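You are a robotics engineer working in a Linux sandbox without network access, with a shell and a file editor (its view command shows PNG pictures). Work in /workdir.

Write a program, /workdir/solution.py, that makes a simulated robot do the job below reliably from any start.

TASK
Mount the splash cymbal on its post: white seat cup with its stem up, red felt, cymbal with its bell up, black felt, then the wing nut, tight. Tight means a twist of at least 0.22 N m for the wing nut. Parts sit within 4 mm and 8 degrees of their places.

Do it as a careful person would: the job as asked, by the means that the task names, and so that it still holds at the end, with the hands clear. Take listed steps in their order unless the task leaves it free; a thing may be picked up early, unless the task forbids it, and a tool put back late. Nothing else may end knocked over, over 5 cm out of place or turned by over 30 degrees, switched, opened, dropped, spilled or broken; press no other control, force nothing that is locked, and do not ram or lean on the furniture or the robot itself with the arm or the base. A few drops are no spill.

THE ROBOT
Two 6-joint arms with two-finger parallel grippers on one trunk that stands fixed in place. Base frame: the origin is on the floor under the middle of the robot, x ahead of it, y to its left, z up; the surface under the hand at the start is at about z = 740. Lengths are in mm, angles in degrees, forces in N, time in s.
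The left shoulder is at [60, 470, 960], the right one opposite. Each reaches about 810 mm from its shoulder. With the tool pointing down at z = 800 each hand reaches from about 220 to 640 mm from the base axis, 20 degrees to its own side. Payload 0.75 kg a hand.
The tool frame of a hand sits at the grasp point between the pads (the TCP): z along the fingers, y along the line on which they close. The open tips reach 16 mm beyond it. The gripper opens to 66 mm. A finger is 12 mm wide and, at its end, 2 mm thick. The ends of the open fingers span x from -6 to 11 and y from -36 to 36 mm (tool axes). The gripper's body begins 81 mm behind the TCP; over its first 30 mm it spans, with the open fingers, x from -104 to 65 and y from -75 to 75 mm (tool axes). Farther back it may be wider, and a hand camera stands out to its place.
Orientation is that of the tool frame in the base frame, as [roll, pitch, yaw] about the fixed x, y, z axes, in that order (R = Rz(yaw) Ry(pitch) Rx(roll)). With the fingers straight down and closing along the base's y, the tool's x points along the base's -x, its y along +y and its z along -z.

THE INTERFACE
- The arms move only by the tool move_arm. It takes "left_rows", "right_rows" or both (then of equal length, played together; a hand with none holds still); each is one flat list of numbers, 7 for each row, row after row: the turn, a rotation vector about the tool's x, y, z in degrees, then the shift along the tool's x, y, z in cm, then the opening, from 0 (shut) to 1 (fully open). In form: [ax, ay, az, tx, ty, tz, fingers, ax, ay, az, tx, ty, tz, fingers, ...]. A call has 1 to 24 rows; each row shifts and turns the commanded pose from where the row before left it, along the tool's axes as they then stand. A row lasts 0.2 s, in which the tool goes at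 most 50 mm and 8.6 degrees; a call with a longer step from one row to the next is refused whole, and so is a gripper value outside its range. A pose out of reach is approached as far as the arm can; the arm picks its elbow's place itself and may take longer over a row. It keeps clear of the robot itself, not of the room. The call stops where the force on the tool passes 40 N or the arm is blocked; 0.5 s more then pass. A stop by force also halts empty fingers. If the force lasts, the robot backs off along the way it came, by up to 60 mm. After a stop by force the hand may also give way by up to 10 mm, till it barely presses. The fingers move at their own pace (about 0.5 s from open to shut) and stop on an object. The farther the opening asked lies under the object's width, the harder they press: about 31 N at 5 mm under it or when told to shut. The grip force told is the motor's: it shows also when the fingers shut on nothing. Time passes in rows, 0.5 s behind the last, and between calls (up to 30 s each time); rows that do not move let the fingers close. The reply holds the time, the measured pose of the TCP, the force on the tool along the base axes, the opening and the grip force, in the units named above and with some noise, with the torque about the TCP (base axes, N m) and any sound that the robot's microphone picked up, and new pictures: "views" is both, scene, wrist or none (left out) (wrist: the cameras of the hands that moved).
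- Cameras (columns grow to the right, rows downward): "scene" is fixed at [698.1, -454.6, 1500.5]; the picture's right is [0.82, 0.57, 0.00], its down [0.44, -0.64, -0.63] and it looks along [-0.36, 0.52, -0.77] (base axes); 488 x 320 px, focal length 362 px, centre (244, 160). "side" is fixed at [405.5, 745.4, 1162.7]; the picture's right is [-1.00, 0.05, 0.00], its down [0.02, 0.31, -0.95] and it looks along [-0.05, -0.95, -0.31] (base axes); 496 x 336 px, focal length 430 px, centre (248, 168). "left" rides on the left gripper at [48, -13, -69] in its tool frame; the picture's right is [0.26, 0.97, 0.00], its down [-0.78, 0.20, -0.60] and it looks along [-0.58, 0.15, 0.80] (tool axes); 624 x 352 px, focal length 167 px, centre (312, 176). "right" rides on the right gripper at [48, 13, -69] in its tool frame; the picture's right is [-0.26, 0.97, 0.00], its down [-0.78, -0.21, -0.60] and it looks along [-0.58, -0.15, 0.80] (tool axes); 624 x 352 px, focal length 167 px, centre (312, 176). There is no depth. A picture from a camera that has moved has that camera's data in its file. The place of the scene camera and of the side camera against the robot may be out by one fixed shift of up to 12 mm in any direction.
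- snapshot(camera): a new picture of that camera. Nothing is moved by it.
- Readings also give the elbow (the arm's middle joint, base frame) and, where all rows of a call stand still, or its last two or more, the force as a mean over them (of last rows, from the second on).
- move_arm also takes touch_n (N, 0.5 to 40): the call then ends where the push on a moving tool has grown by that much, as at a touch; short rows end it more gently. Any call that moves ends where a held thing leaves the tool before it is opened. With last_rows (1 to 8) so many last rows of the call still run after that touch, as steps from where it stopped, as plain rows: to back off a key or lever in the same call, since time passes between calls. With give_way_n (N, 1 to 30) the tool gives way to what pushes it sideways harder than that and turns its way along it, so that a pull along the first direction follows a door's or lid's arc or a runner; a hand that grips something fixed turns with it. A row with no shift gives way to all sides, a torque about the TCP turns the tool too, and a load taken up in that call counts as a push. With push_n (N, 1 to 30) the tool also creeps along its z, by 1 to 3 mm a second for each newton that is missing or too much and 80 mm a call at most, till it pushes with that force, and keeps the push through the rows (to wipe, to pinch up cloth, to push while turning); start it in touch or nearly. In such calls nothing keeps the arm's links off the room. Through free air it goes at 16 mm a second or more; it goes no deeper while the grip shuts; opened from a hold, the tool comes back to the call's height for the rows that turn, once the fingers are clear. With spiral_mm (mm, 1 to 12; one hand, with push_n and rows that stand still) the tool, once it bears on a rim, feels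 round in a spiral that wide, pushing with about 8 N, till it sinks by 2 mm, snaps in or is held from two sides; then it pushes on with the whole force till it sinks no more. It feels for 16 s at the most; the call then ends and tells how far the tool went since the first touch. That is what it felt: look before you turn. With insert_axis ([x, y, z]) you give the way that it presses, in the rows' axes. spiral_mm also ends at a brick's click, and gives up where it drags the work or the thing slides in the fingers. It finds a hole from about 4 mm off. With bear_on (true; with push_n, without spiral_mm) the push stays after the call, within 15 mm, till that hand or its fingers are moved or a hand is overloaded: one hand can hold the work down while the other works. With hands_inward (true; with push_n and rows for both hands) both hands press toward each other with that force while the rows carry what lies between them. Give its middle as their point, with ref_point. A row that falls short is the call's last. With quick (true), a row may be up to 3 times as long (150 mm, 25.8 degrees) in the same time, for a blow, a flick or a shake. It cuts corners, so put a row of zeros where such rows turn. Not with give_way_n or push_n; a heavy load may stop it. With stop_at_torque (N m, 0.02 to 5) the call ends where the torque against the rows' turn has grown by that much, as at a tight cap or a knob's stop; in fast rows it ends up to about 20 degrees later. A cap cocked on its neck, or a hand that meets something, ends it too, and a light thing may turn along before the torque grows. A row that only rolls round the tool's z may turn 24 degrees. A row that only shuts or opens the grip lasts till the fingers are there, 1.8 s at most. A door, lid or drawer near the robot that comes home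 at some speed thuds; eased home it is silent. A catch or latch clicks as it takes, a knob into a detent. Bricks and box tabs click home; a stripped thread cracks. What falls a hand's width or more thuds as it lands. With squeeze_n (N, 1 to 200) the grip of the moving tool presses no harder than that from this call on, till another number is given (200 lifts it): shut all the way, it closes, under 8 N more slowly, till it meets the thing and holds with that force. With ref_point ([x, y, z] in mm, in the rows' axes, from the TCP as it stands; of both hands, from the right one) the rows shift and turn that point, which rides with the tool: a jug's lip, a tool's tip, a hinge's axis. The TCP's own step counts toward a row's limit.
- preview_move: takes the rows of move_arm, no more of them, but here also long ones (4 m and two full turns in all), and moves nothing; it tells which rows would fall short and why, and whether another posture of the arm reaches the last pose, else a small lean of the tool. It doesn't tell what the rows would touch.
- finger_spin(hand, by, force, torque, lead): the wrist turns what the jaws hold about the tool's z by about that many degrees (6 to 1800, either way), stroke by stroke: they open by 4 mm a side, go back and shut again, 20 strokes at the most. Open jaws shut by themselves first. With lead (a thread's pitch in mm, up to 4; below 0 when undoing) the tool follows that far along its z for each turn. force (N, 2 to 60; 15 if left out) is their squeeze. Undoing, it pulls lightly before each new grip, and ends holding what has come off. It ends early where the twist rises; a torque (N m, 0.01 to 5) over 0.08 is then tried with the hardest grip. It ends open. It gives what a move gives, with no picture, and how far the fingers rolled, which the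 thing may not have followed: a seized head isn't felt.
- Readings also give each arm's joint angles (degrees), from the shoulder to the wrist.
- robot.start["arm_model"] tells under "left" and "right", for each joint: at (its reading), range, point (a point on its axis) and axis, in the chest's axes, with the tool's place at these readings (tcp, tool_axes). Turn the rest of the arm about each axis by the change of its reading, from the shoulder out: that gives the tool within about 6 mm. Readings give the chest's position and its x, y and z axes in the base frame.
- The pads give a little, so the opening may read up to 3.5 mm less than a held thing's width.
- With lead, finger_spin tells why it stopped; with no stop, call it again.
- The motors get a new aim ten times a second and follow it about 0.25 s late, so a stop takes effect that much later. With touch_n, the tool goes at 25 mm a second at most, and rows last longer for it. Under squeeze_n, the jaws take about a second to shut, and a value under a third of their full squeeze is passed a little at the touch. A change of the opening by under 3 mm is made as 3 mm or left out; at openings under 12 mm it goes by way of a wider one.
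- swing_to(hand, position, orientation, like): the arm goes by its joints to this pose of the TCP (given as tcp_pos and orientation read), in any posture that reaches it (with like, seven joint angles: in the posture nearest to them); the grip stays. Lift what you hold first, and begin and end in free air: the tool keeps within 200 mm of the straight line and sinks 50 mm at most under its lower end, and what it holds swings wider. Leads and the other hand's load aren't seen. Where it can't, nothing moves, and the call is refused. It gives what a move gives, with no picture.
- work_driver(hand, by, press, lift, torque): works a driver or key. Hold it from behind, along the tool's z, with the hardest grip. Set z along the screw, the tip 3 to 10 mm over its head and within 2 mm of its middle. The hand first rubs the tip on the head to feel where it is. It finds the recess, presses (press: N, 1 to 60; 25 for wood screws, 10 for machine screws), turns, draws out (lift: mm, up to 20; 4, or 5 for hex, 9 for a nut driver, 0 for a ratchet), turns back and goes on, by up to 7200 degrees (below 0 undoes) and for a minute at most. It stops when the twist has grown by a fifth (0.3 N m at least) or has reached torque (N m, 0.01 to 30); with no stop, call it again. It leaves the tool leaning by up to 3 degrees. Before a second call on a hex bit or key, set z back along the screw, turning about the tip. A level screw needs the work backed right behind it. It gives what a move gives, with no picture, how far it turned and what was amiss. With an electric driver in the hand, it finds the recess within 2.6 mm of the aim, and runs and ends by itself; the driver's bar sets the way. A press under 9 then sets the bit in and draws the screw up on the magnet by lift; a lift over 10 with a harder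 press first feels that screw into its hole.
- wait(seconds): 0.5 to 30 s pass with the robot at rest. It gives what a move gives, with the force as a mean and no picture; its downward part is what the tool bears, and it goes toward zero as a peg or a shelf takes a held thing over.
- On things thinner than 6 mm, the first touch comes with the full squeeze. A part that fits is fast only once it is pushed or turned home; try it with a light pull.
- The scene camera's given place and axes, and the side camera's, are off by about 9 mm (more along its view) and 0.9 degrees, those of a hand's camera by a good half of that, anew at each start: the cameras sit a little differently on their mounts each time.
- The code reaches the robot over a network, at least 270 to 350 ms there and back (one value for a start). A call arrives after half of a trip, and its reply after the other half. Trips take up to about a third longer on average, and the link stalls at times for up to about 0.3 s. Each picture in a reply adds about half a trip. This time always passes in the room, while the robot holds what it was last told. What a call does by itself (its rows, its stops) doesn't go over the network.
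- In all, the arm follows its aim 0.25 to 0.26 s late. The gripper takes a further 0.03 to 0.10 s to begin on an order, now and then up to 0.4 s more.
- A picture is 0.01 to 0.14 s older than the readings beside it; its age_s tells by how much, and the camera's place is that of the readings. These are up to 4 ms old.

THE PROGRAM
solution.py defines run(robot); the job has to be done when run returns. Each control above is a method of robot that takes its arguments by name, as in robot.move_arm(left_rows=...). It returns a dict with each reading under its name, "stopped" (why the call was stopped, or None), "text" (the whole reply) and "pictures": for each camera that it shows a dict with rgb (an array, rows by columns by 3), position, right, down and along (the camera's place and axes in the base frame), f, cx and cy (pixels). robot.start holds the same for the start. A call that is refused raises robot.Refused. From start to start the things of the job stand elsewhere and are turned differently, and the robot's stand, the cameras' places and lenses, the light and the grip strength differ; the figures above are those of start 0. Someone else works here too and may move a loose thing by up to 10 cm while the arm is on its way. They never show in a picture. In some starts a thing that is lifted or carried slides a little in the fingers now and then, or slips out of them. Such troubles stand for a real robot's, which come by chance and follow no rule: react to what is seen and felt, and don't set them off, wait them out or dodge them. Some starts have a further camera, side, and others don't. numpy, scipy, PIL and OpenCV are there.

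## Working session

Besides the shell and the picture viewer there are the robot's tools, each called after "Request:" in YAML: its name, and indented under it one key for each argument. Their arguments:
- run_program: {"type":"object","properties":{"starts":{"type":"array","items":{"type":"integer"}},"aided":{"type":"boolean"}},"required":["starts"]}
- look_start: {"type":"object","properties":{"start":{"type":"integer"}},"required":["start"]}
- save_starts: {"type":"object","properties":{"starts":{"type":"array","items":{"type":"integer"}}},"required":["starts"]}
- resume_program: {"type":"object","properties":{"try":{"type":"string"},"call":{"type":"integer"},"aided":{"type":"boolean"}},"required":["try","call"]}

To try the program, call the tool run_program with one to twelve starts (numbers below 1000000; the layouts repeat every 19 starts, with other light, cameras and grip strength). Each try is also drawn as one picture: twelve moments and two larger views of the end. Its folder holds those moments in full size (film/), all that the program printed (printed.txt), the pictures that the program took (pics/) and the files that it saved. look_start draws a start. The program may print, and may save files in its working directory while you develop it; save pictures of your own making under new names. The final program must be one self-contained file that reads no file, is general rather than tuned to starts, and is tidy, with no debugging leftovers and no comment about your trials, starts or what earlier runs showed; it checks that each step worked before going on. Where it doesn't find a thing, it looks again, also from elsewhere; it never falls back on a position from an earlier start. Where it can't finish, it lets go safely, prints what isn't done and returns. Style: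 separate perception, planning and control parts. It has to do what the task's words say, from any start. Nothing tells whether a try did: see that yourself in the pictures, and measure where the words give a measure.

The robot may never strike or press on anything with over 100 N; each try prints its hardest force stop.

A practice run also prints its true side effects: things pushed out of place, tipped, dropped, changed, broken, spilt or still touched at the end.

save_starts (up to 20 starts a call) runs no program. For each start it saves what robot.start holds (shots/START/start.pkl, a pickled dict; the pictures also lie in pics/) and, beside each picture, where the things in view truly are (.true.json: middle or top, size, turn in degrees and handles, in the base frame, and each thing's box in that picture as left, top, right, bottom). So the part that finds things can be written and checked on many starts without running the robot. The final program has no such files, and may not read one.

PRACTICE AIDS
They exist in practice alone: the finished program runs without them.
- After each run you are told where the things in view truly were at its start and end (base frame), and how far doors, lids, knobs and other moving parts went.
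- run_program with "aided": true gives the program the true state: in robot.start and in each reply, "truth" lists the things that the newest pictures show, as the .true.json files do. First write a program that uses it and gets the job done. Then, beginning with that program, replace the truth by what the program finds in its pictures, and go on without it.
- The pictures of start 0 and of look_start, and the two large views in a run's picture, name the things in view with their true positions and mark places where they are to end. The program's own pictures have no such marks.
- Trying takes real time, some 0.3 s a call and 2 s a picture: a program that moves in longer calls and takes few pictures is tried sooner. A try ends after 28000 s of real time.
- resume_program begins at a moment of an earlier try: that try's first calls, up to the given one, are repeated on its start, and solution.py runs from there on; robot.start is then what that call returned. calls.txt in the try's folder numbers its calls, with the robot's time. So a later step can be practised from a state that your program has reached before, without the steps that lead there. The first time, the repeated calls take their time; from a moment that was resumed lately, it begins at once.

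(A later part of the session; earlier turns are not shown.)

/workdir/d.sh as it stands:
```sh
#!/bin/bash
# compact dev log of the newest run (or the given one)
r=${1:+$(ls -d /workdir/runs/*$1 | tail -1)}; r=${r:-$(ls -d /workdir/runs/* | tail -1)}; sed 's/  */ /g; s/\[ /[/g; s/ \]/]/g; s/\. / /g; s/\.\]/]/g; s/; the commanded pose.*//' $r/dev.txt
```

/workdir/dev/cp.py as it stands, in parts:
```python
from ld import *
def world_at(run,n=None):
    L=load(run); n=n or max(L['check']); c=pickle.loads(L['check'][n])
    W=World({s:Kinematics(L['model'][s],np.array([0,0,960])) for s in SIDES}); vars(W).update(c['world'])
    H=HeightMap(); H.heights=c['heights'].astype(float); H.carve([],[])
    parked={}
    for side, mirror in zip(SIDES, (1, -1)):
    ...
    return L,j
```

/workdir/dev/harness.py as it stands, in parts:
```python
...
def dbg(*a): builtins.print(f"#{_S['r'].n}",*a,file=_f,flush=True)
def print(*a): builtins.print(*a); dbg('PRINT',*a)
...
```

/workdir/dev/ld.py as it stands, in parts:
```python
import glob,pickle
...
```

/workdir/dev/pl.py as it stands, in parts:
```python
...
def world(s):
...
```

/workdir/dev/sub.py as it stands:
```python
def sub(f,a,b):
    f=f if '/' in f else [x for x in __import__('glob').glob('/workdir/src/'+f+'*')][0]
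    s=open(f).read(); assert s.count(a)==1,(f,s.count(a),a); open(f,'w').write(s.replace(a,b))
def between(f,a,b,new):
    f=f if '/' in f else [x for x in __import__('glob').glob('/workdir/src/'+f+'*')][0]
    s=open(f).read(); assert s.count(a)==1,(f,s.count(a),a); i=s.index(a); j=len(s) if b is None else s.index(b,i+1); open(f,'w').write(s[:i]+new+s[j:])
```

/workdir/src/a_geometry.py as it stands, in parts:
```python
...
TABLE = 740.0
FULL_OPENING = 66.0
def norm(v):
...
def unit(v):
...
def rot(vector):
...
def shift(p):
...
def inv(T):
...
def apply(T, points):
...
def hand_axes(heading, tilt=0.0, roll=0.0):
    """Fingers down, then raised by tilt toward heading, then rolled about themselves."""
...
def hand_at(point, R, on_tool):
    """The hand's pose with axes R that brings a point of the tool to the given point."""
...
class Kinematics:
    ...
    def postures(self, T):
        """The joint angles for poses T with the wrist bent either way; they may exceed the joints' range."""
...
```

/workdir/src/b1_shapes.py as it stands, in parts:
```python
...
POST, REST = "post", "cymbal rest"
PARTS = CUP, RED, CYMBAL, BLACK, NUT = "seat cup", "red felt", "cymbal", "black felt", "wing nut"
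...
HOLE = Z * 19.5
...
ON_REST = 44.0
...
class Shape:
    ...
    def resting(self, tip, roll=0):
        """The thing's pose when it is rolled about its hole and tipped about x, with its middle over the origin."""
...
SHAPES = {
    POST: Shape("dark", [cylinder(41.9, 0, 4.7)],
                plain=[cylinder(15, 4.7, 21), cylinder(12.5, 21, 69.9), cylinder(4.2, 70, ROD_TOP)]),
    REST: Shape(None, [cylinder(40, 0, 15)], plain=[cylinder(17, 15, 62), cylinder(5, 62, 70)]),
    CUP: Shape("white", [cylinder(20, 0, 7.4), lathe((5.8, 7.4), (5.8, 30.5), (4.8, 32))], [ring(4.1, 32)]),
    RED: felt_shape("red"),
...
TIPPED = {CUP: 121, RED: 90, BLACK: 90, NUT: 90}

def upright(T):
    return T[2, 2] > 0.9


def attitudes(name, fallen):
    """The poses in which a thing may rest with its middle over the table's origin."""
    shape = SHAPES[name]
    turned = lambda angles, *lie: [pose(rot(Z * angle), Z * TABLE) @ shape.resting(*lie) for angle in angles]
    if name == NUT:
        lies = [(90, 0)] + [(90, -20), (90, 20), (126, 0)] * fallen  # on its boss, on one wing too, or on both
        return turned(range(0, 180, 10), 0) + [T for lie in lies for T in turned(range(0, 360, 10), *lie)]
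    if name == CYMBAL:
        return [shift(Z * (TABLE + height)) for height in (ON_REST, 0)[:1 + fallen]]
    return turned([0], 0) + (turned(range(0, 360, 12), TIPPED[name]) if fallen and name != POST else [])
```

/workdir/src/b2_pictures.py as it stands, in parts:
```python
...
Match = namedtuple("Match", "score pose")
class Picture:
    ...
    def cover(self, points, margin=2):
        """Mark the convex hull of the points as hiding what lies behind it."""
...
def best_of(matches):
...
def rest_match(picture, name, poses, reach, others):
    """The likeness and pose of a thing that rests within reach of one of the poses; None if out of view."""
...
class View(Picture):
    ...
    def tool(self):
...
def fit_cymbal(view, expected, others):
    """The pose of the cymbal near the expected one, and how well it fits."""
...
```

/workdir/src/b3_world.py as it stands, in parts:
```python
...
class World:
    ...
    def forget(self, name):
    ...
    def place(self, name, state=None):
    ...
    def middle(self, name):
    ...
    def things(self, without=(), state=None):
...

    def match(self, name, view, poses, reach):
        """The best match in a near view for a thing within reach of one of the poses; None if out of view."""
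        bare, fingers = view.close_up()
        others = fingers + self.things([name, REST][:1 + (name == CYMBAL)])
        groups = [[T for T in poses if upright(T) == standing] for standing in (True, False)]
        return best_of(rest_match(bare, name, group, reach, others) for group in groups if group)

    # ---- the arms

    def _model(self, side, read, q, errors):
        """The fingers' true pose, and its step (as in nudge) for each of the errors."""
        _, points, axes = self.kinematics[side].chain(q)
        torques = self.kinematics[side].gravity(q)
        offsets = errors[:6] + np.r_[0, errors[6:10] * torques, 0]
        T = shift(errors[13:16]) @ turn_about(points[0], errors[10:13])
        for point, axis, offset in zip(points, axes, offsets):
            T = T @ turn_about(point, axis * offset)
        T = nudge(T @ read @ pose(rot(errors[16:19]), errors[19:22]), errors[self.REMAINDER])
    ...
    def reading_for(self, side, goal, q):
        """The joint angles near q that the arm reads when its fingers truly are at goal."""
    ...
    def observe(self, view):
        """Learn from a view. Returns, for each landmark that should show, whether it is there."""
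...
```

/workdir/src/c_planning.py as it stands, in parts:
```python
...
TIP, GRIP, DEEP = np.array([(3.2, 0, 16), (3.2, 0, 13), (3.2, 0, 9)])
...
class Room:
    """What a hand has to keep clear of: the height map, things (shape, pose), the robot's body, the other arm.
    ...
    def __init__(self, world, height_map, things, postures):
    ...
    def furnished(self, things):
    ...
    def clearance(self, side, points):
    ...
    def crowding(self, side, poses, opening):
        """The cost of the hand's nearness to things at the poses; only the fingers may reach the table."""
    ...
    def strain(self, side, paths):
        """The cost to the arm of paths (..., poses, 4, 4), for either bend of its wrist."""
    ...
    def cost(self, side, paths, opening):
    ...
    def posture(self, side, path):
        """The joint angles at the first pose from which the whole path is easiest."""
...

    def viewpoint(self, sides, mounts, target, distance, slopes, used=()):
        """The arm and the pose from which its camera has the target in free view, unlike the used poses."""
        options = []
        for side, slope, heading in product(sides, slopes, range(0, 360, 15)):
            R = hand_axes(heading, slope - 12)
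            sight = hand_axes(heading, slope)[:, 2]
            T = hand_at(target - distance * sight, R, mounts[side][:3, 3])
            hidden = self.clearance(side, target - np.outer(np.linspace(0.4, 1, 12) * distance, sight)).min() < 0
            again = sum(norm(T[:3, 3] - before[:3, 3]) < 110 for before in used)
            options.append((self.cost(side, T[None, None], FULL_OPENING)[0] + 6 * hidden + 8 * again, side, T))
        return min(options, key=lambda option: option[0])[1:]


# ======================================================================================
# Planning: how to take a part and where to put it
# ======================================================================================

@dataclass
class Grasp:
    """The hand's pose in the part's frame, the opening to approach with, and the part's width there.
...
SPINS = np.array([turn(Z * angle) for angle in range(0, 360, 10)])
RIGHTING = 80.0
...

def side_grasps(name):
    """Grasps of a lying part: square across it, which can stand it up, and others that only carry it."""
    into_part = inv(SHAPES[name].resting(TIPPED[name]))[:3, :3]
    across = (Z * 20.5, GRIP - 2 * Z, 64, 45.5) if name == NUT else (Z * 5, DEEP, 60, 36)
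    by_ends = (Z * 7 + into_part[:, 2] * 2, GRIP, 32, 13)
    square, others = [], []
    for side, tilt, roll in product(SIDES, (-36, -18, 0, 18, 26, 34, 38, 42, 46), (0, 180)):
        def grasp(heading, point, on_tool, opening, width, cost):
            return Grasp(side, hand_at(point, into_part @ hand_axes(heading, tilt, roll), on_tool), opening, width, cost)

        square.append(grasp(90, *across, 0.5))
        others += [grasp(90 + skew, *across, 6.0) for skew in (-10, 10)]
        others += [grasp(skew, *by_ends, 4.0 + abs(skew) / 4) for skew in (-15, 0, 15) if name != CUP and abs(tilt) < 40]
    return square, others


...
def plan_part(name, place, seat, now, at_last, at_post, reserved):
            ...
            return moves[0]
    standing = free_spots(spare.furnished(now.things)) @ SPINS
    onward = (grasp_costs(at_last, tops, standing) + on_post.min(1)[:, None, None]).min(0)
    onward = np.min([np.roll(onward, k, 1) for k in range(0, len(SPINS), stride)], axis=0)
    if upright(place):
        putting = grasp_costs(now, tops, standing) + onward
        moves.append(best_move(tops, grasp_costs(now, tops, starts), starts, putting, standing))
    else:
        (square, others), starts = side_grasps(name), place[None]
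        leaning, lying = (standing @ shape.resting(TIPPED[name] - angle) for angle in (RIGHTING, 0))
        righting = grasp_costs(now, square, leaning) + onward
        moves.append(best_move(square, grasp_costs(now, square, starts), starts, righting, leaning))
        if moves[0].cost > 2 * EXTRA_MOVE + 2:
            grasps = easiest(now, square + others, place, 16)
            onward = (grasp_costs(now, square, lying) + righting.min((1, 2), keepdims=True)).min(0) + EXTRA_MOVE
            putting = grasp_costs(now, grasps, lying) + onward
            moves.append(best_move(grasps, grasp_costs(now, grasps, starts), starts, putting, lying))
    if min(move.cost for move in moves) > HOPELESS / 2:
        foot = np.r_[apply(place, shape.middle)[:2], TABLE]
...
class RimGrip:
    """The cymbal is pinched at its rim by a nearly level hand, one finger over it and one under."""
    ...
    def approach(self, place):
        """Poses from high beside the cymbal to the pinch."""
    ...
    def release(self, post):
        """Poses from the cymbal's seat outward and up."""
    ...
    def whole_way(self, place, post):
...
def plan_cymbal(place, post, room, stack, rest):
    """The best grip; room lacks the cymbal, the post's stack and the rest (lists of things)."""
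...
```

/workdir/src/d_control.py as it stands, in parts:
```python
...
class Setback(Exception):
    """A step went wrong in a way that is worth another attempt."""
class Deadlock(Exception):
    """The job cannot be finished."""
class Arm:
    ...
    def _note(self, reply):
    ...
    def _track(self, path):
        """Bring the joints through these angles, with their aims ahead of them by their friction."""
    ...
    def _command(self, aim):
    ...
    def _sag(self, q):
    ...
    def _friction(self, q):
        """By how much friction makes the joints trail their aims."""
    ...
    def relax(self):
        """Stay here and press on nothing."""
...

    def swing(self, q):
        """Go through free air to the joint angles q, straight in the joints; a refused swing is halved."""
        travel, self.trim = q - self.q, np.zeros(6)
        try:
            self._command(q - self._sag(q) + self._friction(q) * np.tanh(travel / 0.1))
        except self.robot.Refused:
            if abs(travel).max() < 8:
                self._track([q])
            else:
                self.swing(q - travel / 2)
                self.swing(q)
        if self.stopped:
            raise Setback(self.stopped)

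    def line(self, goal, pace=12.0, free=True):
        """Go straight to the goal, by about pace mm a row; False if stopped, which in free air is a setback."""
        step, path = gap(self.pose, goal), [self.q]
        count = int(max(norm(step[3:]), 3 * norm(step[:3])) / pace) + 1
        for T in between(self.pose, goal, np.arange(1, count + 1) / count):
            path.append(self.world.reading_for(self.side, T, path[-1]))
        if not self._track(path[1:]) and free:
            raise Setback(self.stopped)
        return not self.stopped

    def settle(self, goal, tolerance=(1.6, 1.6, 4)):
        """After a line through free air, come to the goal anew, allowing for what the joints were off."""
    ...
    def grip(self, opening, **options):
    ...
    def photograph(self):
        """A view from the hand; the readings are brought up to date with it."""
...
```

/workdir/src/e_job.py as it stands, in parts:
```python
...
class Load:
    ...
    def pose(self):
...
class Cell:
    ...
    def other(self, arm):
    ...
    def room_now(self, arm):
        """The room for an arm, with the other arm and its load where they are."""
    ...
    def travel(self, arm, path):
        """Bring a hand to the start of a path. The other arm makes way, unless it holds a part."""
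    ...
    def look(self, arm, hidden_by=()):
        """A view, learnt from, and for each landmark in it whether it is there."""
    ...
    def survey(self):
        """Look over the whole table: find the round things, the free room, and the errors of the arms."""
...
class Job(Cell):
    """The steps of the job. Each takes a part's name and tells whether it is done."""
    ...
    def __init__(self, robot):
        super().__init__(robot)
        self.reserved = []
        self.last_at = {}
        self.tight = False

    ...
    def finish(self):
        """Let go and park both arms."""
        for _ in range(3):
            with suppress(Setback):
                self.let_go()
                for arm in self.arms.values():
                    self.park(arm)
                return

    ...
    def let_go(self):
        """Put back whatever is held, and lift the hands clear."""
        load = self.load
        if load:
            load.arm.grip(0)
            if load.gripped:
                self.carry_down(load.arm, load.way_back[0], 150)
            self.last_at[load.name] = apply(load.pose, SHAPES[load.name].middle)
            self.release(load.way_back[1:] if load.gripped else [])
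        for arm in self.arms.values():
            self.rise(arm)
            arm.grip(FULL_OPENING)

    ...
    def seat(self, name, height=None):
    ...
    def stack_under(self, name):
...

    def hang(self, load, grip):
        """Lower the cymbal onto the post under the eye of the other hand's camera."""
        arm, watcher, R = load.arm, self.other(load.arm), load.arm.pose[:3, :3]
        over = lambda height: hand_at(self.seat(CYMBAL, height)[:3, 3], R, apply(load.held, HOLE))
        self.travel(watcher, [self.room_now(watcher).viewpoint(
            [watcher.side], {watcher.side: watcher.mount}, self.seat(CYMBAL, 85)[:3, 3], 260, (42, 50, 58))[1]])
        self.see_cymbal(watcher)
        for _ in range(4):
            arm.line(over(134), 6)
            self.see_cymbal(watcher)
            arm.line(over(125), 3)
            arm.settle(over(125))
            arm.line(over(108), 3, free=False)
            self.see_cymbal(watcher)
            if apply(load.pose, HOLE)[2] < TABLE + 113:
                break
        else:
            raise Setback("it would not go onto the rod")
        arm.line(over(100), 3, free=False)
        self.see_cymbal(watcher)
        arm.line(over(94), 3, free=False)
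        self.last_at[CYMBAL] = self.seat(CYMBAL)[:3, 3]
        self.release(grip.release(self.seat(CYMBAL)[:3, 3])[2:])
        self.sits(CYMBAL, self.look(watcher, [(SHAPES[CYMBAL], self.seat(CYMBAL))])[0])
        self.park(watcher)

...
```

```bash
cd /workdir && cat rs.sh mk.sh dev/x_drop.py; for r in 061_start88 061_start90 061_start91 061_start92 061_start101 061_start104 061_start106; do grep "STEP cymbal" runs/$r/dev.txt | head -1; done
cat > dev/x_own.py <<'E'
_see=Job.see_cymbal
def see_cymbal(j,watcher):
    load=j.load; arm=load.arm
    import copy as _c
    W=_c.copy(j.world); W.last_look=dict(W.last_look); W.state=W.state.copy(); W.covariance=W.covariance.copy()
    v=arm.photograph(); v.cover(apply(load.pose,SHAPES[CYMBAL].corners),6); th=W.observe(v)
    E=v.tool@_S.setdefault('held0',load.held)
    dbg('OWN'); T,share=fit_cymbal(v,E,W.things())
    dbg('OWN hole-post',apply(T,HOLE)-W.place(POST)[:3,3],'prior',apply(E,HOLE)-W.place(POST)[:3,3])
    if watcher.side!='right' or j.world.place(POST)[1,3]<200: _see(j,watcher)
    dbg('WATCH hole-post',apply(load.pose,HOLE)-j.world.place(POST)[:3,3])
Job.see_cymbal=see_cymbal
_mc=Job.mount_cymbal
def mount_cymbal(j,n):
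    r=_mc(j,n); raise Deadlock('test end')
Job.mount_cymbal=mount_cymbal
E
./rs.sh 061_start90 $(grep "STEP cymbal" runs/061_start90/dev.txt | head -1 | cut -d' ' -f1 | tr -d '#') dev/x_own.py
```

```text
#!/bin/bash
# usage: rs.sh RUN CALL [extra files]: build solution.py that resumes from the checkpoint
cd /workdir; r=$1; n=$2; shift 2; ./mk.sh "$@"; python - $r $n <<'P'
import pickle,sys,zlib,base64
C=pickle.load(open(f'/workdir/runs/{sys.argv[1]}/log.pkl','rb'))['check']
open('/workdir/solution.py','a').write('\nRESUME=%r\n'%base64.b64encode(zlib.compress(C[int(sys.argv[2])])))
P
#!/bin/bash
# usage: mk.sh [extra files]; "final" leaves out the harness
cd /workdir; if [ "$1" = final ]; then cat src/[a-e]*.py > solution.py; else cat src/[a-e]*.py dev/harness.py "$@" > solution.py; fi; python -m py_compile solution.py && rm -rf __pycache__

# ---- dev: let each small part fall once, part way through a carrying swing
_dropped=set(); _sw=Arm.swing
def _swing(a,q):
    j=_S['j']; L=j.load
    rng=_S.setdefault('rng',np.random.default_rng(int(abs(_S['r'].start['left_tcp_pos'][0])*1000) if 'left_tcp_pos' in _S['r'].start else 1))
    if L and L.arm is a and L.name!=CYMBAL and (L.name,CYMBAL in j.world.on_post) not in _dropped and rng.random()<0.7:
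        _dropped.add((L.name,CYMBAL in j.world.on_post))
        _sw(a,a.q+(q-a.q)*rng.uniform(0.1,1))
        dbg('PRINT DROP',L.name,L.pose[:3,3]); a.grip(FULL_OPENING); a.grip(0)
        raise Setback('test drop')
    _sw(a,q)
Arm.swing=_swing
#166 STEP cymbal mount_cymbal
#157 STEP cymbal mount_cymbal
#139 STEP cymbal mount_cymbal
#230 STEP cymbal mount_cymbal
#159 STEP cymbal mount_cymbal
#191 STEP cymbal mount_cymbal
#161 STEP cymbal mount_cymbal
```

Request:
resume_program:
  try: "061_start90"
  call: 157
  aided: true

```text
start 90: the program ran to its end; ended at 366 s after 54 calls; force stops 0; side effects: none; picture: runs/062_start90/film.png
truly, at the start (base frame, mm): seat cup middle [547.0, -144.0, 756.0], turned -152.0 degrees; red cymbal felt middle [535.0, 81.0, 746.0], turned -132.0 degrees; splash cymbal middle [421.0, 124.0, 794.0], turned -88.0 degrees; black cymbal felt middle [415.0, -120.0, 746.0], turned 125.0 degrees; wing nut middle [421.0, -209.0, 750.0], turned -53.0 degrees; cymbal rest middle [421.0, 124.0, 775.0], turned -88.0 degrees
truly, at the end (base frame, mm): seat cup middle [510.0, -51.0, 826.0], turned 172.0 degrees; red cymbal felt middle [510.0, -51.0, 824.0], turned -9.0 degrees; splash cymbal middle [511.0, -51.0, 822.0], turned -85.0 degrees; black cymbal felt middle [415.0, -120.0, 746.0], turned 125.0 degrees; wing nut middle [309.0, -266.0, 753.0], turned -178.0 degrees; brass base plate middle [450.0, -465.0, 761.0], turned -90.0 degrees; white spacer middle [430.0, -605.0, 747.0], turned -90.0 degrees; pickup cover middle [555.0, -465.0, 748.0], turned -93.0 degrees
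Stopped: test end. Not done: black felt not mounted, wing nut not mounted, wing nut not tight.
```

```bash
cd /workdir && ./d.sh 062_start90 | grep -E "  cymbal|OWN h|WATCH" | cut -c1-150; cd dev; python3 lv.py 062_start90 "$(grep -E 'OWN hole' ../runs/062_start90/dev.txt | cut -d' ' -f1 | tr -d '#' | paste -sd, | sed 's/.*/[&]/')"
```

```text
#187 OWN hole-post [15.1 20.4 172] prior [1.5 -0.4 175.9]
#188 WATCH hole-post [2 1.4 175]
#190 OWN hole-post [6.5 7 127.4] prior [-0.3 -3 130.3]
#191 WATCH hole-post [0.3 -0.3 130]
#195 OWN hole-post [12.5 15 104.7] prior [-0.1 -2.3 108.4]
#196 WATCH hole-post [0.5 0.4 108.1]
#198 OWN hole-post [14.5 20 96] prior [-0.3 -1.5 99.7]
#199 WATCH hole-post [0.1 1 100.3]
```

View /workdir/v/a.png

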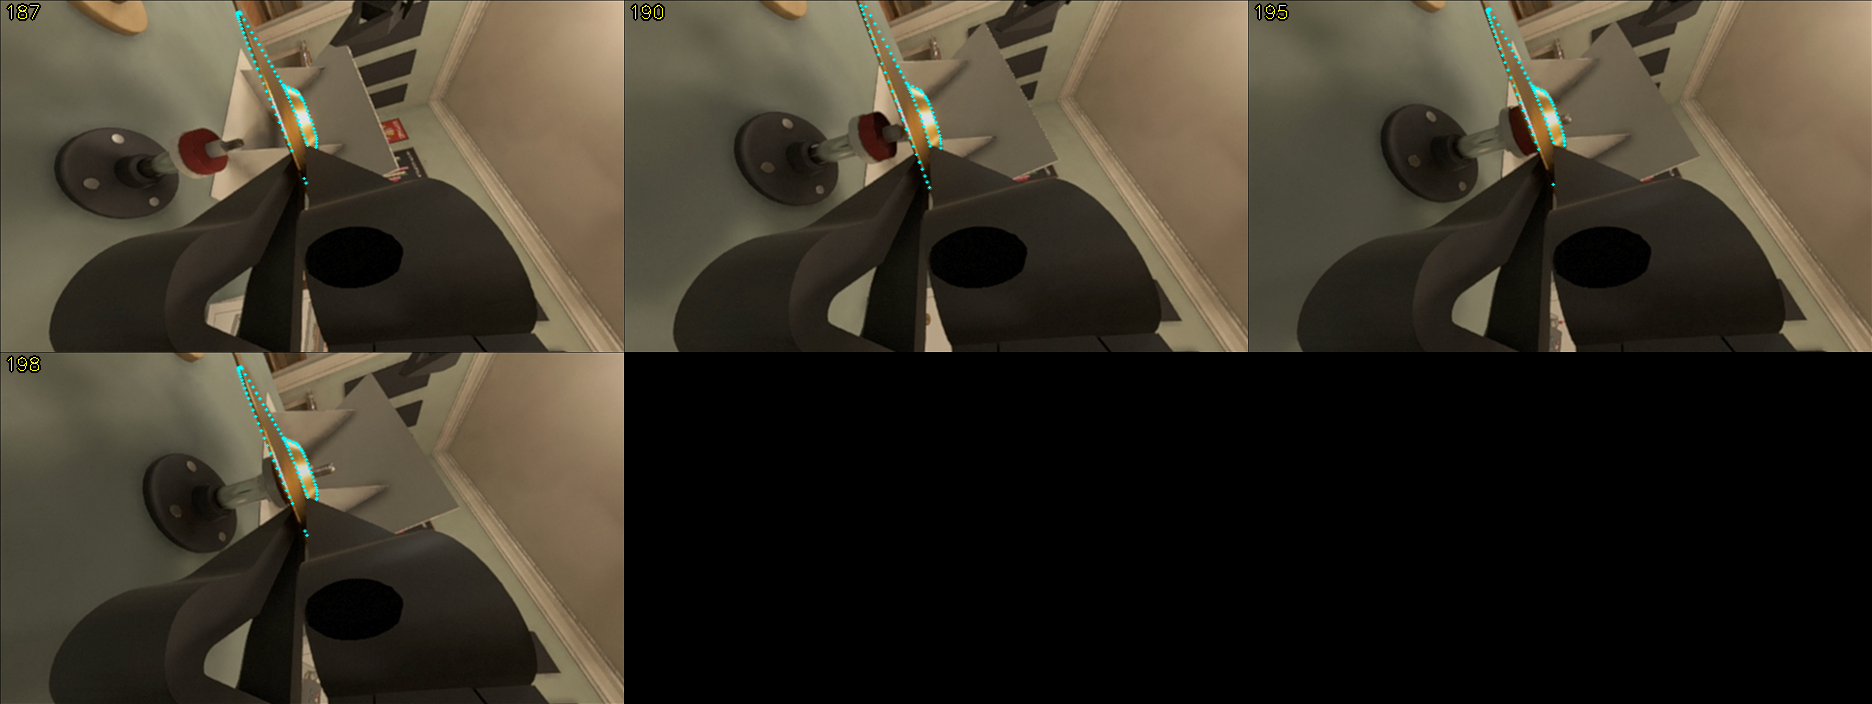

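```bash
cd /workdir/dev; cat > t_w2.py <<'E'
from cp import *
np.set_printoptions(precision=0,suppress=True,linewidth=220)
for run in ('061_start88','054_start69'):
    n=int([l for l in open('/workdir/runs/'+run+'/dev.txt') if 'STEP cymbal' in l][0].split()[0][1:])
    L,j=world_at(run,n); W=j.world; c=pickle.loads(L['check'][n]); g=j.plan_cymbal(); post=j.seat(CYMBAL)[:3,3]
    rest=[(SHAPES[REST],W.place(REST))]; R0=j.room(POST,REST,*PARTS[:3]); at_post=R0.furnished(rest); at_rest=R0.furnished(j.stack_under(CYMBAL))
    s='left';o='right'
    for roll in (90,-90):
        print('taking',roll,[(h,round(at_rest.cost(s,np.array([RimGrip(s,roll,h,h).approach(W.place(CYMBAL))]),32)[0])) for h in range(-180,180,5) if at_rest.cost(s,np.array([RimGrip(s,roll,h,h).approach(W.place(CYMBAL))]),32)[0]<150])
    for h in range(-90,80,10):
        g.placing=h; P=np.array(g.release(post))
        way=g.whole_way(W.place(CYMBAL),post); q=j.room().posture(s,way); qs=[]
        for T in way: q=W.reading_for(s,T,q); qs.append(q)
        room=Room(W,j.height_map,W.things([CYMBAL])+[(SHAPES[CYMBAL],j.seat(CYMBAL,160))],{s:[qs[i] for i in (8,9,11)]})
        target=j.seat(CYMBAL,85)[:3,3]; m=c['arms'][o]['mount']; out=[]
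        if at_post.strain(s,P).min()+at_post.crowding(s,P,48).max()<300:
          for dist in (260,310,360,420):
            opts=[]
            for slope,hh in product((42,50,58,66,74),range(60,150,10)):
                sight=hand_axes(hh,slope)[:,2]; T=hand_at(target-dist*sight,hand_axes(hh,slope-12),m[:3,3])
                hid=room.clearance(o,target-np.outer(np.linspace(.4,1,12)*dist,sight)).min()
                opts.append((room.cost(o,T[None,None],66)[0]+10*(hid<0),slope,hh,hid))
            out.append('%d: %.0f s%d h%d cl%.0f'%(dist,*min(opts)))
        print(h,'strain',at_post.strain(s,P).min().round(),'crowd',at_post.crowding(s,P,48).round(),'whole',R0.strain(s,np.array(way)).min().round(),' | '.join(out))
E
OMP_NUM_THREADS=1 python3 t_w2.py
```

```text
taking 90 [(75, 11), (80, 6), (85, 24)]
taking -90 [(85, 46)]
-90 strain 0.0 crowd [1298. 1298. 1298. 1297.] whole 817.0 
-80 strain 0.0 crowd [ 308. 1298. 1298. 1297.] whole 817.0 
-70 strain 0.0 crowd [ 305.  305. 1298.  315.] whole 817.0 
-60 strain 0.0 crowd [306. 306. 305. 304.] whole 2252.0 
-50 strain 0.0 crowd [558.  88.   4.   3.] whole 817.0 
-40 strain 0.0 crowd [2252. 1270. 1431.    4.] whole 817.0 
-30 strain 998.0 crowd [1127.  309.  516.   28.] whole 1798.0 
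-20 strain 2.0 crowd [2252. 1431. 1431.   43.] whole 17.0 
-10 strain 0.0 crowd [309. 307. 306.   0.] whole 17.0 
0 strain 0.0 crowd [306. 306. 305.   0.] whole 17.0 
10 strain 0.0 crowd [305. 305. 305.   0.] whole 17.0 
20 strain 0.0 crowd [305. 305. 305.   0.] whole 17.0 
30 strain 0.0 crowd [305. 305. 305.   0.] whole 17.0 
40 strain 0.0 crowd [  0.   2. 305.   0.] whole 17.0 
50 strain 1.0 crowd [0. 0. 1. 0.] whole 17.0 260: 2262 s66 h80 cl-59 | 310: 1140 s74 h100 cl-6 | 360: 10 s74 h100 cl-5 | 420: 0 s74 h100 cl0
60 strain 25.0 crowd [0. 0. 0. 0.] whole 25.0 260: 2262 s66 h80 cl-88 | 310: 1195 s74 h100 cl-27 | 360: 1136 s66 h90 cl-57 | 420: 10 s74 h100 cl-25
70 strain 1895.0 crowd [0. 0. 0. 0.] whole 1895.0 
taking 90 [(70, 30), (75, 6), (80, 6), (85, 20)]
taking -90 [(85, 49)]
-90 strain 0.0 crowd [1298. 1298. 1298. 1297.] whole 815.0 
-80 strain 0.0 crowd [ 308. 1298. 1298. 1297.] whole 815.0 
-70 strain 0.0 crowd [ 305.  305. 1298. 1297.] whole 815.0 
-60 strain 0.0 crowd [306. 306. 305. 304.] whole 2252.0 
-50 strain 0.0 crowd [471.  93.   4.   3.] whole 815.0 
-40 strain 0.0 crowd [2252. 1270. 1129.    4.] whole 815.0 
-30 strain 666.0 crowd [1127.  148.  492.   35.] whole 1466.0 
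-20 strain 2.0 crowd [2252. 1431. 1431.   54.] whole 15.0 
-10 strain 0.0 crowd [309. 307. 306.   0.] whole 15.0 
0 strain 0.0 crowd [306. 306. 305.   0.] whole 15.0 
10 strain 0.0 crowd [305. 305. 305.   0.] whole 15.0 
20 strain 0.0 crowd [305. 305. 305.   0.] whole 15.0 
30 strain 0.0 crowd [ 28.  28. 305.   0.] whole 15.0 
40 strain 0.0 crowd [1. 0. 2. 0.] whole 15.0 260: 2262 s66 h80 cl-32 | 310: 6 s74 h100 cl15 | 360: 0 s74 h100 cl18 | 420: 0 s74 h90 cl0
50 strain 1.0 crowd [ 53. 297.  12.   0.] whole 15.0 260: 2262 s66 h80 cl-59 | 310: 1142 s74 h100 cl-5 | 360: 10 s74 h100 cl-4 | 420: 0 s74 h100 cl1
60 strain 33.0 crowd [1127. 1387.  272.    0.] whole 33.0 
70 strain 1729.0 crowd [1126. 1191.  287.    0.] whole 1729.0 
```

```bash
cd /workdir; for d in runs/05[6-9]* runs/06[01]*; do grep -E "   cymbal " $d/dev.txt | awk -v d=${d#runs/} '{s=s" "$3} NR<=2{match($0,/\[[^]]*\]/); t=t" "substr($0,RSTART,RLENGTH)} END{if(NR)print d, s, t}' | tr -s ' '; done | cut -c1-170
```

```text
057_start68 0.86 0.81 0.85 0.85 0.89 [-0.6 0.8 0. 0.7 -3.6 2.6] [ 0.1 0.1 0. 0. 0.9 -0.6]
057_start71 0.87 0.89 0.92 0.90 0.88 [-1. -0.9 0. 0.8 -0.8 2.3] [ 0. 0.3 -0. 0.8 1.1 -0.3]
057_start72 0.78 0.82 0.87 0.86 0.92 [ 0.6 1.1 -0. -2.1 -2.8 2.2] [-0.1 -0.7 -0. 0.6 2.1 -0.5]
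057_start73 0.77 0.82 0.75 0.86 0.89 [-0.3 1.1 0. 2.4 -1.6 1.1] [ 0.1 0.3 -0. -1.6 0.4 0.6]
057_start74 0.87 0.80 0.88 0.84 0.87 [ 0.7 -0.7 0. 1.4 -0.6 2.4] [ 0.2 0. 0. -0.3 0.4 -1. ]
057_start75 0.80 0.80 0.86 0.86 0.83 [ 0.6 -0.4 0. 0.6 0.2 0.8] [ 0.6 -0.3 0. -0.1 -2.7 0.6]
058_start65 0.66 0.81 0.85 0.88 0.90 [ 0.5 1. -0. -1. -3.6 3.7] [ 0. -0.7 -0. 0.9 1.3 -0.2]
058_start76 0.77 0.80 0.79 0.82 0.85 [ 0.5 -0.8 0. 0.8 -2.8 2.7] [0.6 0.1 0. 0.2 1.2 0.1]
058_start77 0.77 0.68 0.78 0.79 0.74 [-1.5 1.3 -0. -1.3 -2.8 2.8] [ 0.3 -0. -0. 1. 1.2 0.5]
058_start78 0.83 0.82 0.87 0.89 0.86 [-0.2 1.6 0. -0.4 1.3 2.7] [-0.1 0.4 -0. -0.6 0.5 -0.3]
058_start79 0.79 0.83 0.88 0.88 0.90 [-0.8 1.1 0. -1.5 1.7 1.4] [-0.2 0.6 -0. 0.8 1. 1. ]
058_start80 0.79 0.86 0.88 0.87 0.92 [-0.6 0.1 -0. 1.7 0.7 2.3] [-0.2 0.6 -0. -0.1 0.9 -0.3]
058_start81 0.79 0.82 0.88 0.88 0.85 [-0.1 0.3 0. 4.4 -7.4 1.9] [ 0.2 0.5 0. -0.8 -0. 0.4]
058_start82 0.81 0.81 0.85 0.86 0.89 [-0.7 -0.6 0. 3.7 3.3 3.4] [-0.2 0.1 0. 0.3 0.5 -0.3]
059_start80 0.84 0.83 0.88 0.87 0.91 [-0.4 0.4 0. 0.9 0.1 3.1] [-0.4 0.3 -0. -0.2 0.7 -0.7]
059_start83 0.84 0.90 0.89 0.94 0.90 [ 0.8 1.2 0. -0.2 0.2 2.6] [-0.1 0.2 -0. -0.3 1.6 -0.5]
059_start85 0.85 0.80 0.88 0.87 0.90 [ 0.4 0.7 0. -1. 1.6 4. ] [ 0. 0.2 -0. 0.3 0.9 -0.5]
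060_start84 0.73 0.89 0.92 0.90 0.86 [ 0.1 1.3 -0. -0.2 -3.8 2.6] [ 0.3 -0.1 0. -0.2 0.9 -0.5]
060_start86 0.73 0.76 0.84 0.84 0.81 [ 0.6 -1.3 0. 1.3 -3.8 0.8] [ 0.1 0.3 0. -3. 0.6 0.9]
060_start87 0.78 0.85 0.86 0.87 0.88 [-0.5 0.6 0. 0.9 -2.8 2.2] [ 0.3 0.4 -0. -0.5 0.1 0. ]
061_start101 0.81 0.88 0.90 0.90 0.93 [-0.8 0.8 0. 3.6 -0.2 0.9] [ 0.1 0.1 0. -0.3 0.6 -0.6]
061_start104 0.81 0.86 0.91 0.89 0.92 [ 0.2 1.6 -0. 2. 0.5 2.9] [ 0. 0.3 -0. -0.1 1.2 -0.5]
061_start106 0.79 0.74 0.81 0.83 0.88 [-0.8 1.3 0. -1.1 -3.2 1.9] [0.3 0.1 0. 0.5 1. 0.1]
061_start88 0.52 0.28 0.46 0.28 0.50 0.30 [ -1.3 3.9 -0. -22.1 -3. 8.4] [ 2.6 0.8 -0. 8. -11.1 8.5]
061_start89 0.83 0.88 0.93 0.93 0.94 [ 0. -0.8 0. 3.6 -1.7 4. ] [ 0.1 0.2 0. 0.4 0.7 -0. ]
061_start90 0.86 0.84 0.88 0.85 0.87 [-0.7 0.2 -0. 1.7 1.6 2.2] [-0.1 0.2 -0. -0.1 1.3 0.2]
061_start91 0.79 0.84 0.82 0.83 0.90 [ 0.8 0.6 -0. 0.2 -1.2 0.2] [-0.1 -0.2 0. 0.4 1. 0.7]
061_start92 0.79 0.75 0.81 0.82 0.85 [-0.4 1.8 0. 0.7 -0.9 0.7] [ 0.6 0.1 0. -0.3 0.4 -0.3]
```

```bash
cd /workdir && python3 - <<'E'
import sys; sys.path.insert(0,'dev')
from sub import *
between('c','    def viewpoint(self','\n\n# ====','''    def viewpoint(self, sides, mounts, target, distance, slopes, used=()):
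        """The arm and the pose from which its camera has the target in free view, unlike the used poses.

        Where there is no good one at the distance, it may be farther off.
        """
        options = []
        for farther in (0, 50, 100, 150):
            for side, slope, heading in product(sides, slopes, range(0, 360, 15)):
                sight = (distance + farther) * hand_axes(heading, slope)[:, 2]
                T = hand_at(target - sight, hand_axes(heading, slope - 12), mounts[side][:3, 3])
                hidden = self.clearance(side, target - np.outer(np.linspace(0.4, 1, 12), sight)).min() < 0
                again = sum(norm(T[:3, 3] - before[:3, 3]) < 110 for before in used)
                flaws = 6 * hidden + 8 * again + farther / 10 + max(slope - 58, 0) / 4
                options.append((self.cost(side, T[None, None], FULL_OPENING)[0] + flaws, side, T))
            cost, side, T = min(options, key=lambda option: option[0])
            if cost < farther / 10 + 10:
                break
        return side, T
''')
between('d','    def swing(self, q)','    def line(','''    def swing(self, q, halvings=4):
        """Go through free air to the joint angles q, straight in the joints; a refused swing is halved."""
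        travel, self.trim = q - self.q, np.zeros(6)
        try:
            self._command(q - self._sag(q) + self._friction(q) * np.tanh(travel / 0.1))
        except self.robot.Refused:
            if halvings and abs(travel).max() > 8:
                self.swing(q - travel / 2, halvings - 1)
                self.swing(q, halvings - 1)
            elif self._track(np.linspace(self.q, q, 5)[1:]) and abs(q - self.q).max() > 4:
                self.relax()
                raise Setback("the arm finds no way") from None
        if self.stopped:
            raise Setback(self.stopped)

''')
# inverted nut
between('b1','def upright(T)',None,'''def upright(T):
    return T[2, 2] > 0.9


def upside_down(T):
    return T[2, 2] < -0.9


def attitudes(name, fallen):
    """The poses in which a thing may rest with its middle over the table's origin."""
    shape = SHAPES[name]
    turned = lambda angles, *lie: [pose(rot(Z * angle), Z * TABLE) @ shape.resting(*lie) for angle in angles]
    if name == NUT:
        lies = [(90, 0)] + [(90, -20), (90, 20), (126, 0)] * fallen  # on its boss, on one wing too, or on both
        stands = [T for tip in (0, 180)[:1 + fallen] for T in turned(range(0, 180, 10), tip)]
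        return stands + [T for lie in lies for T in turned(range(0, 360, 10), *lie)]
    if name == CYMBAL:
        return [shift(Z * (TABLE + height)) for height in (ON_REST, 0)[:1 + fallen]]
    return turned([0], 0) + (turned(range(0, 360, 12), TIPPED[name]) if fallen and name != POST else [])
''')
between('b3','        groups = [[T for T in poses','\n\n    # ---- the arms','''        stance = lambda T: int(upright(T)) - int(upside_down(T))
        groups = [[T for T in poses if stance(T) == kind] for kind in (1, 0, -1)]
        matches = [rest_match(bare, name, group, reach, others) for group in groups if group]
        # The few edges of an upturned nut fit a nut in any attitude fairly well.
        return best_of(Match(score - 0.07 * upside_down(T), T) for score, T in filter(None, matches))''')
between('c','def side_grasps(name)','    by_ends','''def side_grasps(name, tip):
    """Grasps of a part that is tipped by this angle: square across it, to right it, and others that only carry it."""
    into_part = inv(SHAPES[name].resting(tip))[:3, :3]
    across = (Z * (17.5 if tip == 180 else 20.5), GRIP - 2 * Z, 64, 45.5) if name == NUT else (Z * 5, DEEP, 60, 36)
''')
sub('c','''        (square, others), starts = side_grasps(name), place[None]
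        leaning, lying = (standing @ shape.resting(TIPPED[name] - angle) for angle in (RIGHTING, 0))
''','''        tip, starts = (180, place @ SPINS[::stride]) if upside_down(place) else (TIPPED[name], place[None])
        square, others = side_grasps(name, tip)
        leaning, lying = (standing @ shape.resting(tip - angle) for angle in (RIGHTING, 0))
''')
sub('c','for skew in (-15, 0, 15) if name != CUP and abs(tilt) < 40]','for skew in (-15, 0, 15)\n                   if name != CUP and tip < 180 and abs(tilt) < 40]')
between('e','    def hang(self','        arm.line(over(100)','''    def post_watcher(self, grip):
        """Bring the other hand's camera to where it sees the cymbal go onto the post, clear of the holder's way."""
        arm, watcher, seat = self.load.arm, self.other(self.load.arm), self.seat(CYMBAL)[:3, 3]
        room = self.room_now(watcher)
        room.postures[arm.side] = [arm.q] + [self.world.reading_for(arm.side, T, arm.q) for T in grip.release(seat)[::2]]
        self.travel(watcher, [room.viewpoint(
            [watcher.side], {watcher.side: watcher.mount}, seat + 13 * Z, 260, (42, 50, 58, 66, 74))[1]])
        return watcher

    def hang(self, load, grip):
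        """Lower the cymbal onto the post under the eye of the other hand's camera."""
        arm, watcher, R = load.arm, self.post_watcher(grip), load.arm.pose[:3, :3]
        over = lambda height, aside=0: hand_at(self.seat(CYMBAL, height)[:3, 3] + aside, R, apply(load.held, HOLE))
        sight = unit((self.seat(CYMBAL) - watcher.pose)[:3, 3] * [1, 1, 0])
        self.see_cymbal(watcher)
        for depth in (0, 0, 3.5, -3.5, 7, -7):  # the camera tells depth least well
            arm.line(over(134), 6)
            self.see_cymbal(watcher)
            arm.line(over(125, depth * sight), 3)
            arm.settle(over(125, depth * sight))
            arm.line(over(108, depth * sight), 3, free=False)
            self.see_cymbal(watcher)
            if apply(load.pose, HOLE)[2] < TABLE + 113:
                break
        else:
            raise Setback("it would not go onto the rod")
''')
sub('e','''        arm.line(over(100), 3, free=False)
        self.see_cymbal(watcher)
        arm.line(over(94), 3, free=False)
''','''        arm.line(over(100, depth * sight), 3, free=False)
        self.see_cymbal(watcher)
        arm.line(over(94, depth * sight), 3, free=False)
''')
sub('e','''        load = self.load
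        view = self.look(watcher, [(SHAPES[CYMBAL], load.pose)])[0]
''','''        load = self.load
        for arm in (load.arm, watcher):
            view = self.look(arm, [(SHAPES[CYMBAL], load.pose)])[0]
''')
sub('e','''            with suppress(Setback):
                self.let_go()''','''            with suppress(Setback, self.robot.Refused):
                self.let_go()''')
sub('e','''        super().__init__(robot)
''','''        super().__init__(robot)
        self.robot = robot
''')
E
cat > dev/x_end.py <<'E'
_mc=Job.mount_cymbal
def mount_cymbal(j,n):
    r=_mc(j,n)
    if r: raise Deadlock('test end')
Job.mount_cymbal=mount_cymbal
E
./rs.sh 061_start88 166 dev/x_end.py
```

```text
(no output)
```

Request:
resume_program:
  try: "061_start88"
  call: 166
  aided: true

```text
start 88: the program ran to its end; ended at 355 s after 50 calls; force stops 0; side effects: none; picture: runs/063_start88/film.png
truly, at the start (base frame, mm): seat cup middle [477.0, 92.0, 756.0], turned -12.0 degrees; red cymbal felt middle [575.0, 138.0, 746.0], turned -35.0 degrees; splash cymbal middle [352.0, 319.0, 794.0], turned -8.0 degrees; black cymbal felt middle [384.0, 3.0, 746.0], turned -98.0 degrees; wing nut middle [554.0, 239.0, 750.0], turned 116.0 degrees; cymbal rest middle [352.0, 319.0, 775.0], turned -8.0 degrees; amplifier leaflet middle [443.0, 542.0, 873.0], turned 135.0 degrees
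truly, at the end (base frame, mm): seat cup middle [466.0, 254.0, 826.0], turned -2.0 degrees; red cymbal felt middle [466.0, 255.0, 824.0], turned 15.0 degrees; splash cymbal middle [467.0, 255.0, 822.0], turned -31.0 degrees; black cymbal felt middle [384.0, 3.0, 746.0], turned -98.0 degrees; wing nut middle [308.0, -12.0, 753.0], turned 8.0 degrees; amplifier leaflet middle [443.0, 542.0, 873.0], turned 135.0 degrees; cymbal rest middle [352.0, 319.0, 775.0], turned -8.0 degrees
Stopped: test end. Not done: black felt not mounted, wing nut not mounted, wing nut not tight.
```

```bash
cd /workdir && ./d.sh 063_start88 | awk -F'[# ]' '$2>=186' | cut -c1-150; cd dev; python3 lv.py 063_start88 "$(grep -E '   cymbal' ../runs/063_start88/dev.txt | cut -d' ' -f1 | tr -d '#' | head -6| paste -sd, | sed 's/.*/[&]/')" 70
```

```text
#186 look l [327 219 793] corr [0.1 -0 -0.4] PCRY
#186 settle [-0.4 -1.5 -0.8] [-0.4 -1.5 -0.8]
#187 move l contact [338.4 260.5 793] miss [-0.5 0.3 0 -0.4 -1.2 -0.2] F [1.6 -3.6 -2.9]
#188 grip 13.9
#189 move l contact [338.5 259.4 809.3] miss [0 0.4 0 0.3 -0.1 -0.9] F [-2 4.8 2.5]
#190 grip 1.4
#194 look l [431 205 914] corr [0.2 -0.2 -0.1] PcR
#195 look r [473 -8 1030] corr [0.3 -0.1 -0.1] PcR
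#195 cymbal 0.81 d [0.9 1.2 -0 1.7 4.3 1.9] [469.2 258.1 908.6] y50 t11 true [469 255 909] y-33 t11 z141
#197 look l [427 201 867] corr [0.4 0.1 0.2] PcR
#198 look r [473 -8 1030] corr [-0 -0 0.1] P
#198 cymbal 0.87 d [0.1 -0.3 0 -0.2 -1.3 0.6] [464.9 252.8 861.9] y51 t11 true [465 251 862] y-32 t11 z94
#200 move l contact [426.9 203.7 841.6] miss [-0 0.5 -0 0.1 1 -1.7] F [-2.6 2.6 1.5]
#201 look l [427 203 842] corr [0 0.2 0] Pc
#202 look r [474 -8 1030] corr [-0 -0 0.1] P
#202 cymbal 0.88 d [0.1 -0.1 -0 -0.2 2 -1.5] [464.6 256.9 834.7] y51 t11 true [465 253 836] y-32 t11 z68
#203 move l contact [428.4 201.7 836.7] miss [-0.1 0.2 0.4 1.4 1 -0.2] F [-1.7 7.5 3.4]
#204 look l [428 201 837] corr [-0 0 -0.1] P
#205 look r [474 -8 1030] corr [-0 -0 0.1] P
#205 cymbal 0.85 d [1.1 -0.6 0 0 -0.9 2.3] [465.6 254.4 832.4] y51 t10 true [465 252 833] y-32 t10 z67
#206 move l contact [429 201.7 831.8] miss [-0.2 -0.3 0.4 1.8 -0.2 3.4] F [-0.2 2.6 6.3]
#210 look r [474 -7 1030] corr [-0 0.1 0.1] P
#210 cymbal 0.86 d [-0 0.2 0 0.6 0.5 -0.2] [466.9 256.5 821.4] y0 t0 true [467 255 822] y-31 t0 z72
#211 PRINT Stopped: test end Not done: black felt not mounted, wing nut not mounted, wing nut not tight.
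#213 route 3 [-12, 3]
#216 END t 355.2
```

View /workdir/v/a.png

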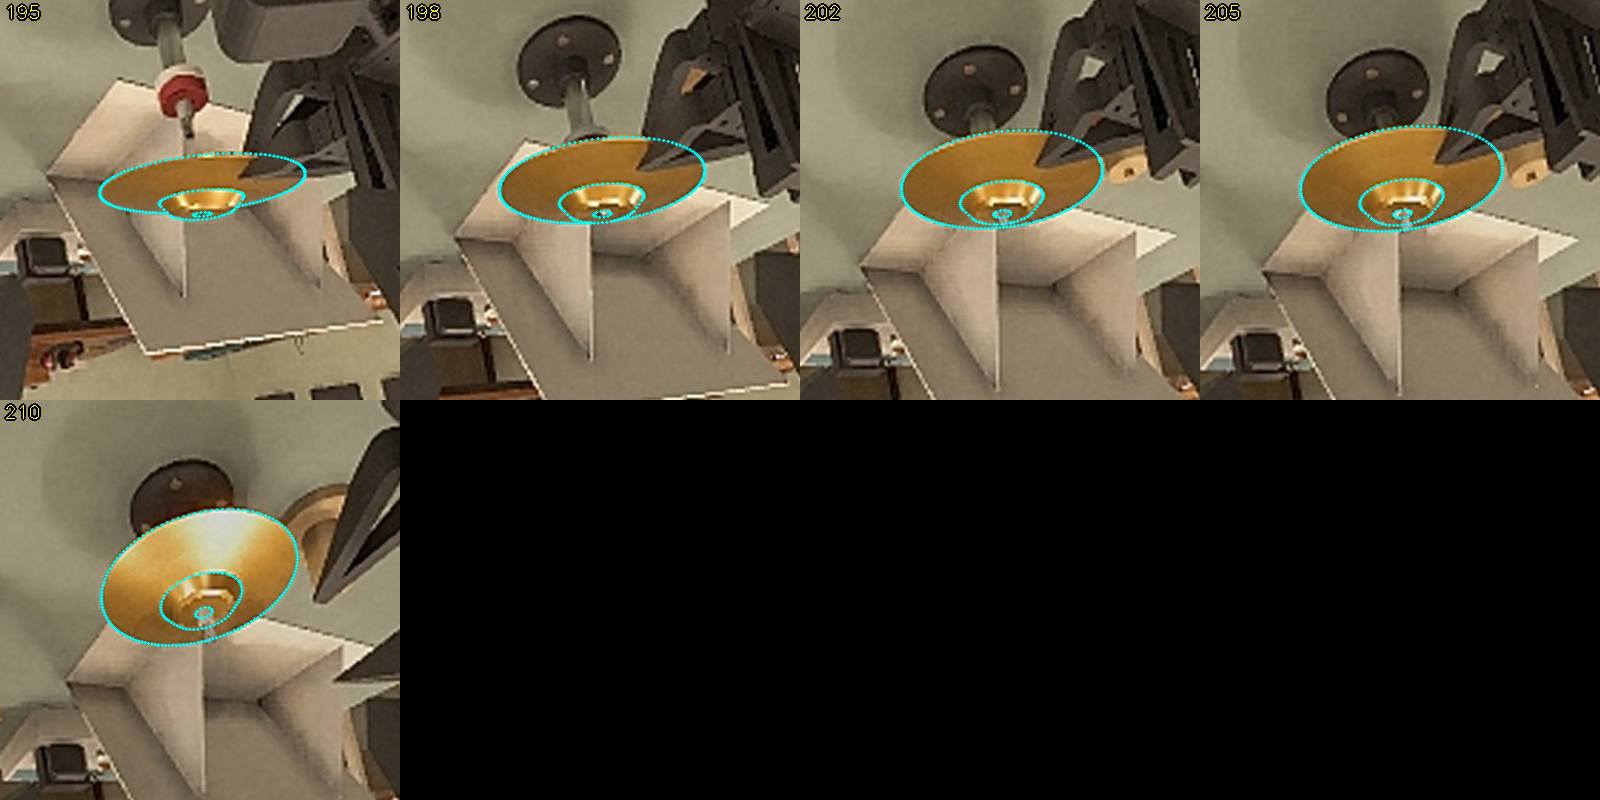

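```bash
cd /workdir && cat > dev/x_re.py <<'E'
# ---- dev: resume at a later call than the checkpoint's; FORGET names the thing that has fallen
_fa=Job.run
def _jrun(j):
    j.survey(); Job.survey=lambda j:None
    for a in j.arms.values():
        a._note(_S['r'].r.start); a.stopped=None; a.aim=a.q-a._sag(a.q); a.relax()
    j.last_at[FORGET]=j.world.middle(FORGET); j.world.forget(FORGET); _fa(j)
Job.run=_jrun
FORGET=NUT
E
sed -n 266,277p runs/061_start89/calls.txt | cut -c1-100; ./rs.sh 061_start89 254 dev/x_re.py
```

```text
266 496.5 s move_arm
267 496.9 s snapshot
268 499.5 s move_arm
269 500.6 s move_arm
270 501.9 s move_arm
271 503.7 s move_arm
272 505.0 s move_arm
273 506.3 s move_arm
274 509.2 s swing_to
275 510.3 s move_arm
276 510.7 s snapshot
277 514.0 s swing_to
```

Request:
resume_program:
  try: "061_start89"
  call: 272
  aided: true

```text
start 89: the program ran to its end; ended at 1375 s after 342 calls; force stops 1, the hardest at 59 N; side effects: none; picture: runs/064_start89/film.png
truly, at the start (base frame, mm): seat cup middle [377.0, -6.0, 756.0], turned 104.0 degrees; red cymbal felt middle [506.0, -121.0, 746.0], turned 159.0 degrees; splash cymbal middle [427.0, 150.0, 794.0], turned -115.0 degrees; black cymbal felt middle [412.0, -193.0, 746.0], turned 36.0 degrees; wing nut middle [426.0, -77.0, 750.0], turned 175.0 degrees; cymbal rest middle [427.0, 150.0, 775.0], turned -115.0 degrees; brass base plate middle [450.0, -365.0, 761.0], turned -90.0 degrees; pickup cover middle [555.0, -365.0, 748.0], turned -93.0 degrees; white spacer middle [430.0, -505.0, 747.0], turned -90.0 degrees; pickup leaflet middle [724.0, -280.0, 873.0], turned -90.0 degrees; amplifier leaflet middle [696.0, 270.0, 873.0], turned 90.0 degrees
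truly, at the end (base frame, mm): seat cup middle [510.0, 50.0, 826.0], turned -17.0 degrees; red cymbal felt middle [510.0, 50.0, 824.0], turned 113.0 degrees; splash cymbal middle [510.0, 49.0, 822.0], turned 145.0 degrees; black cymbal felt middle [510.0, 50.0, 838.0], turned 51.0 degrees; wing nut middle [510.0, 50.0, 856.0], turned 131.0 degrees; white spacer middle [430.0, -505.0, 747.0], turned -90.0 degrees; brass base plate middle [450.0, -365.0, 761.0], turned -90.0 degrees; pickup cover middle [555.0, -365.0, 748.0], turned -93.0 degrees
```

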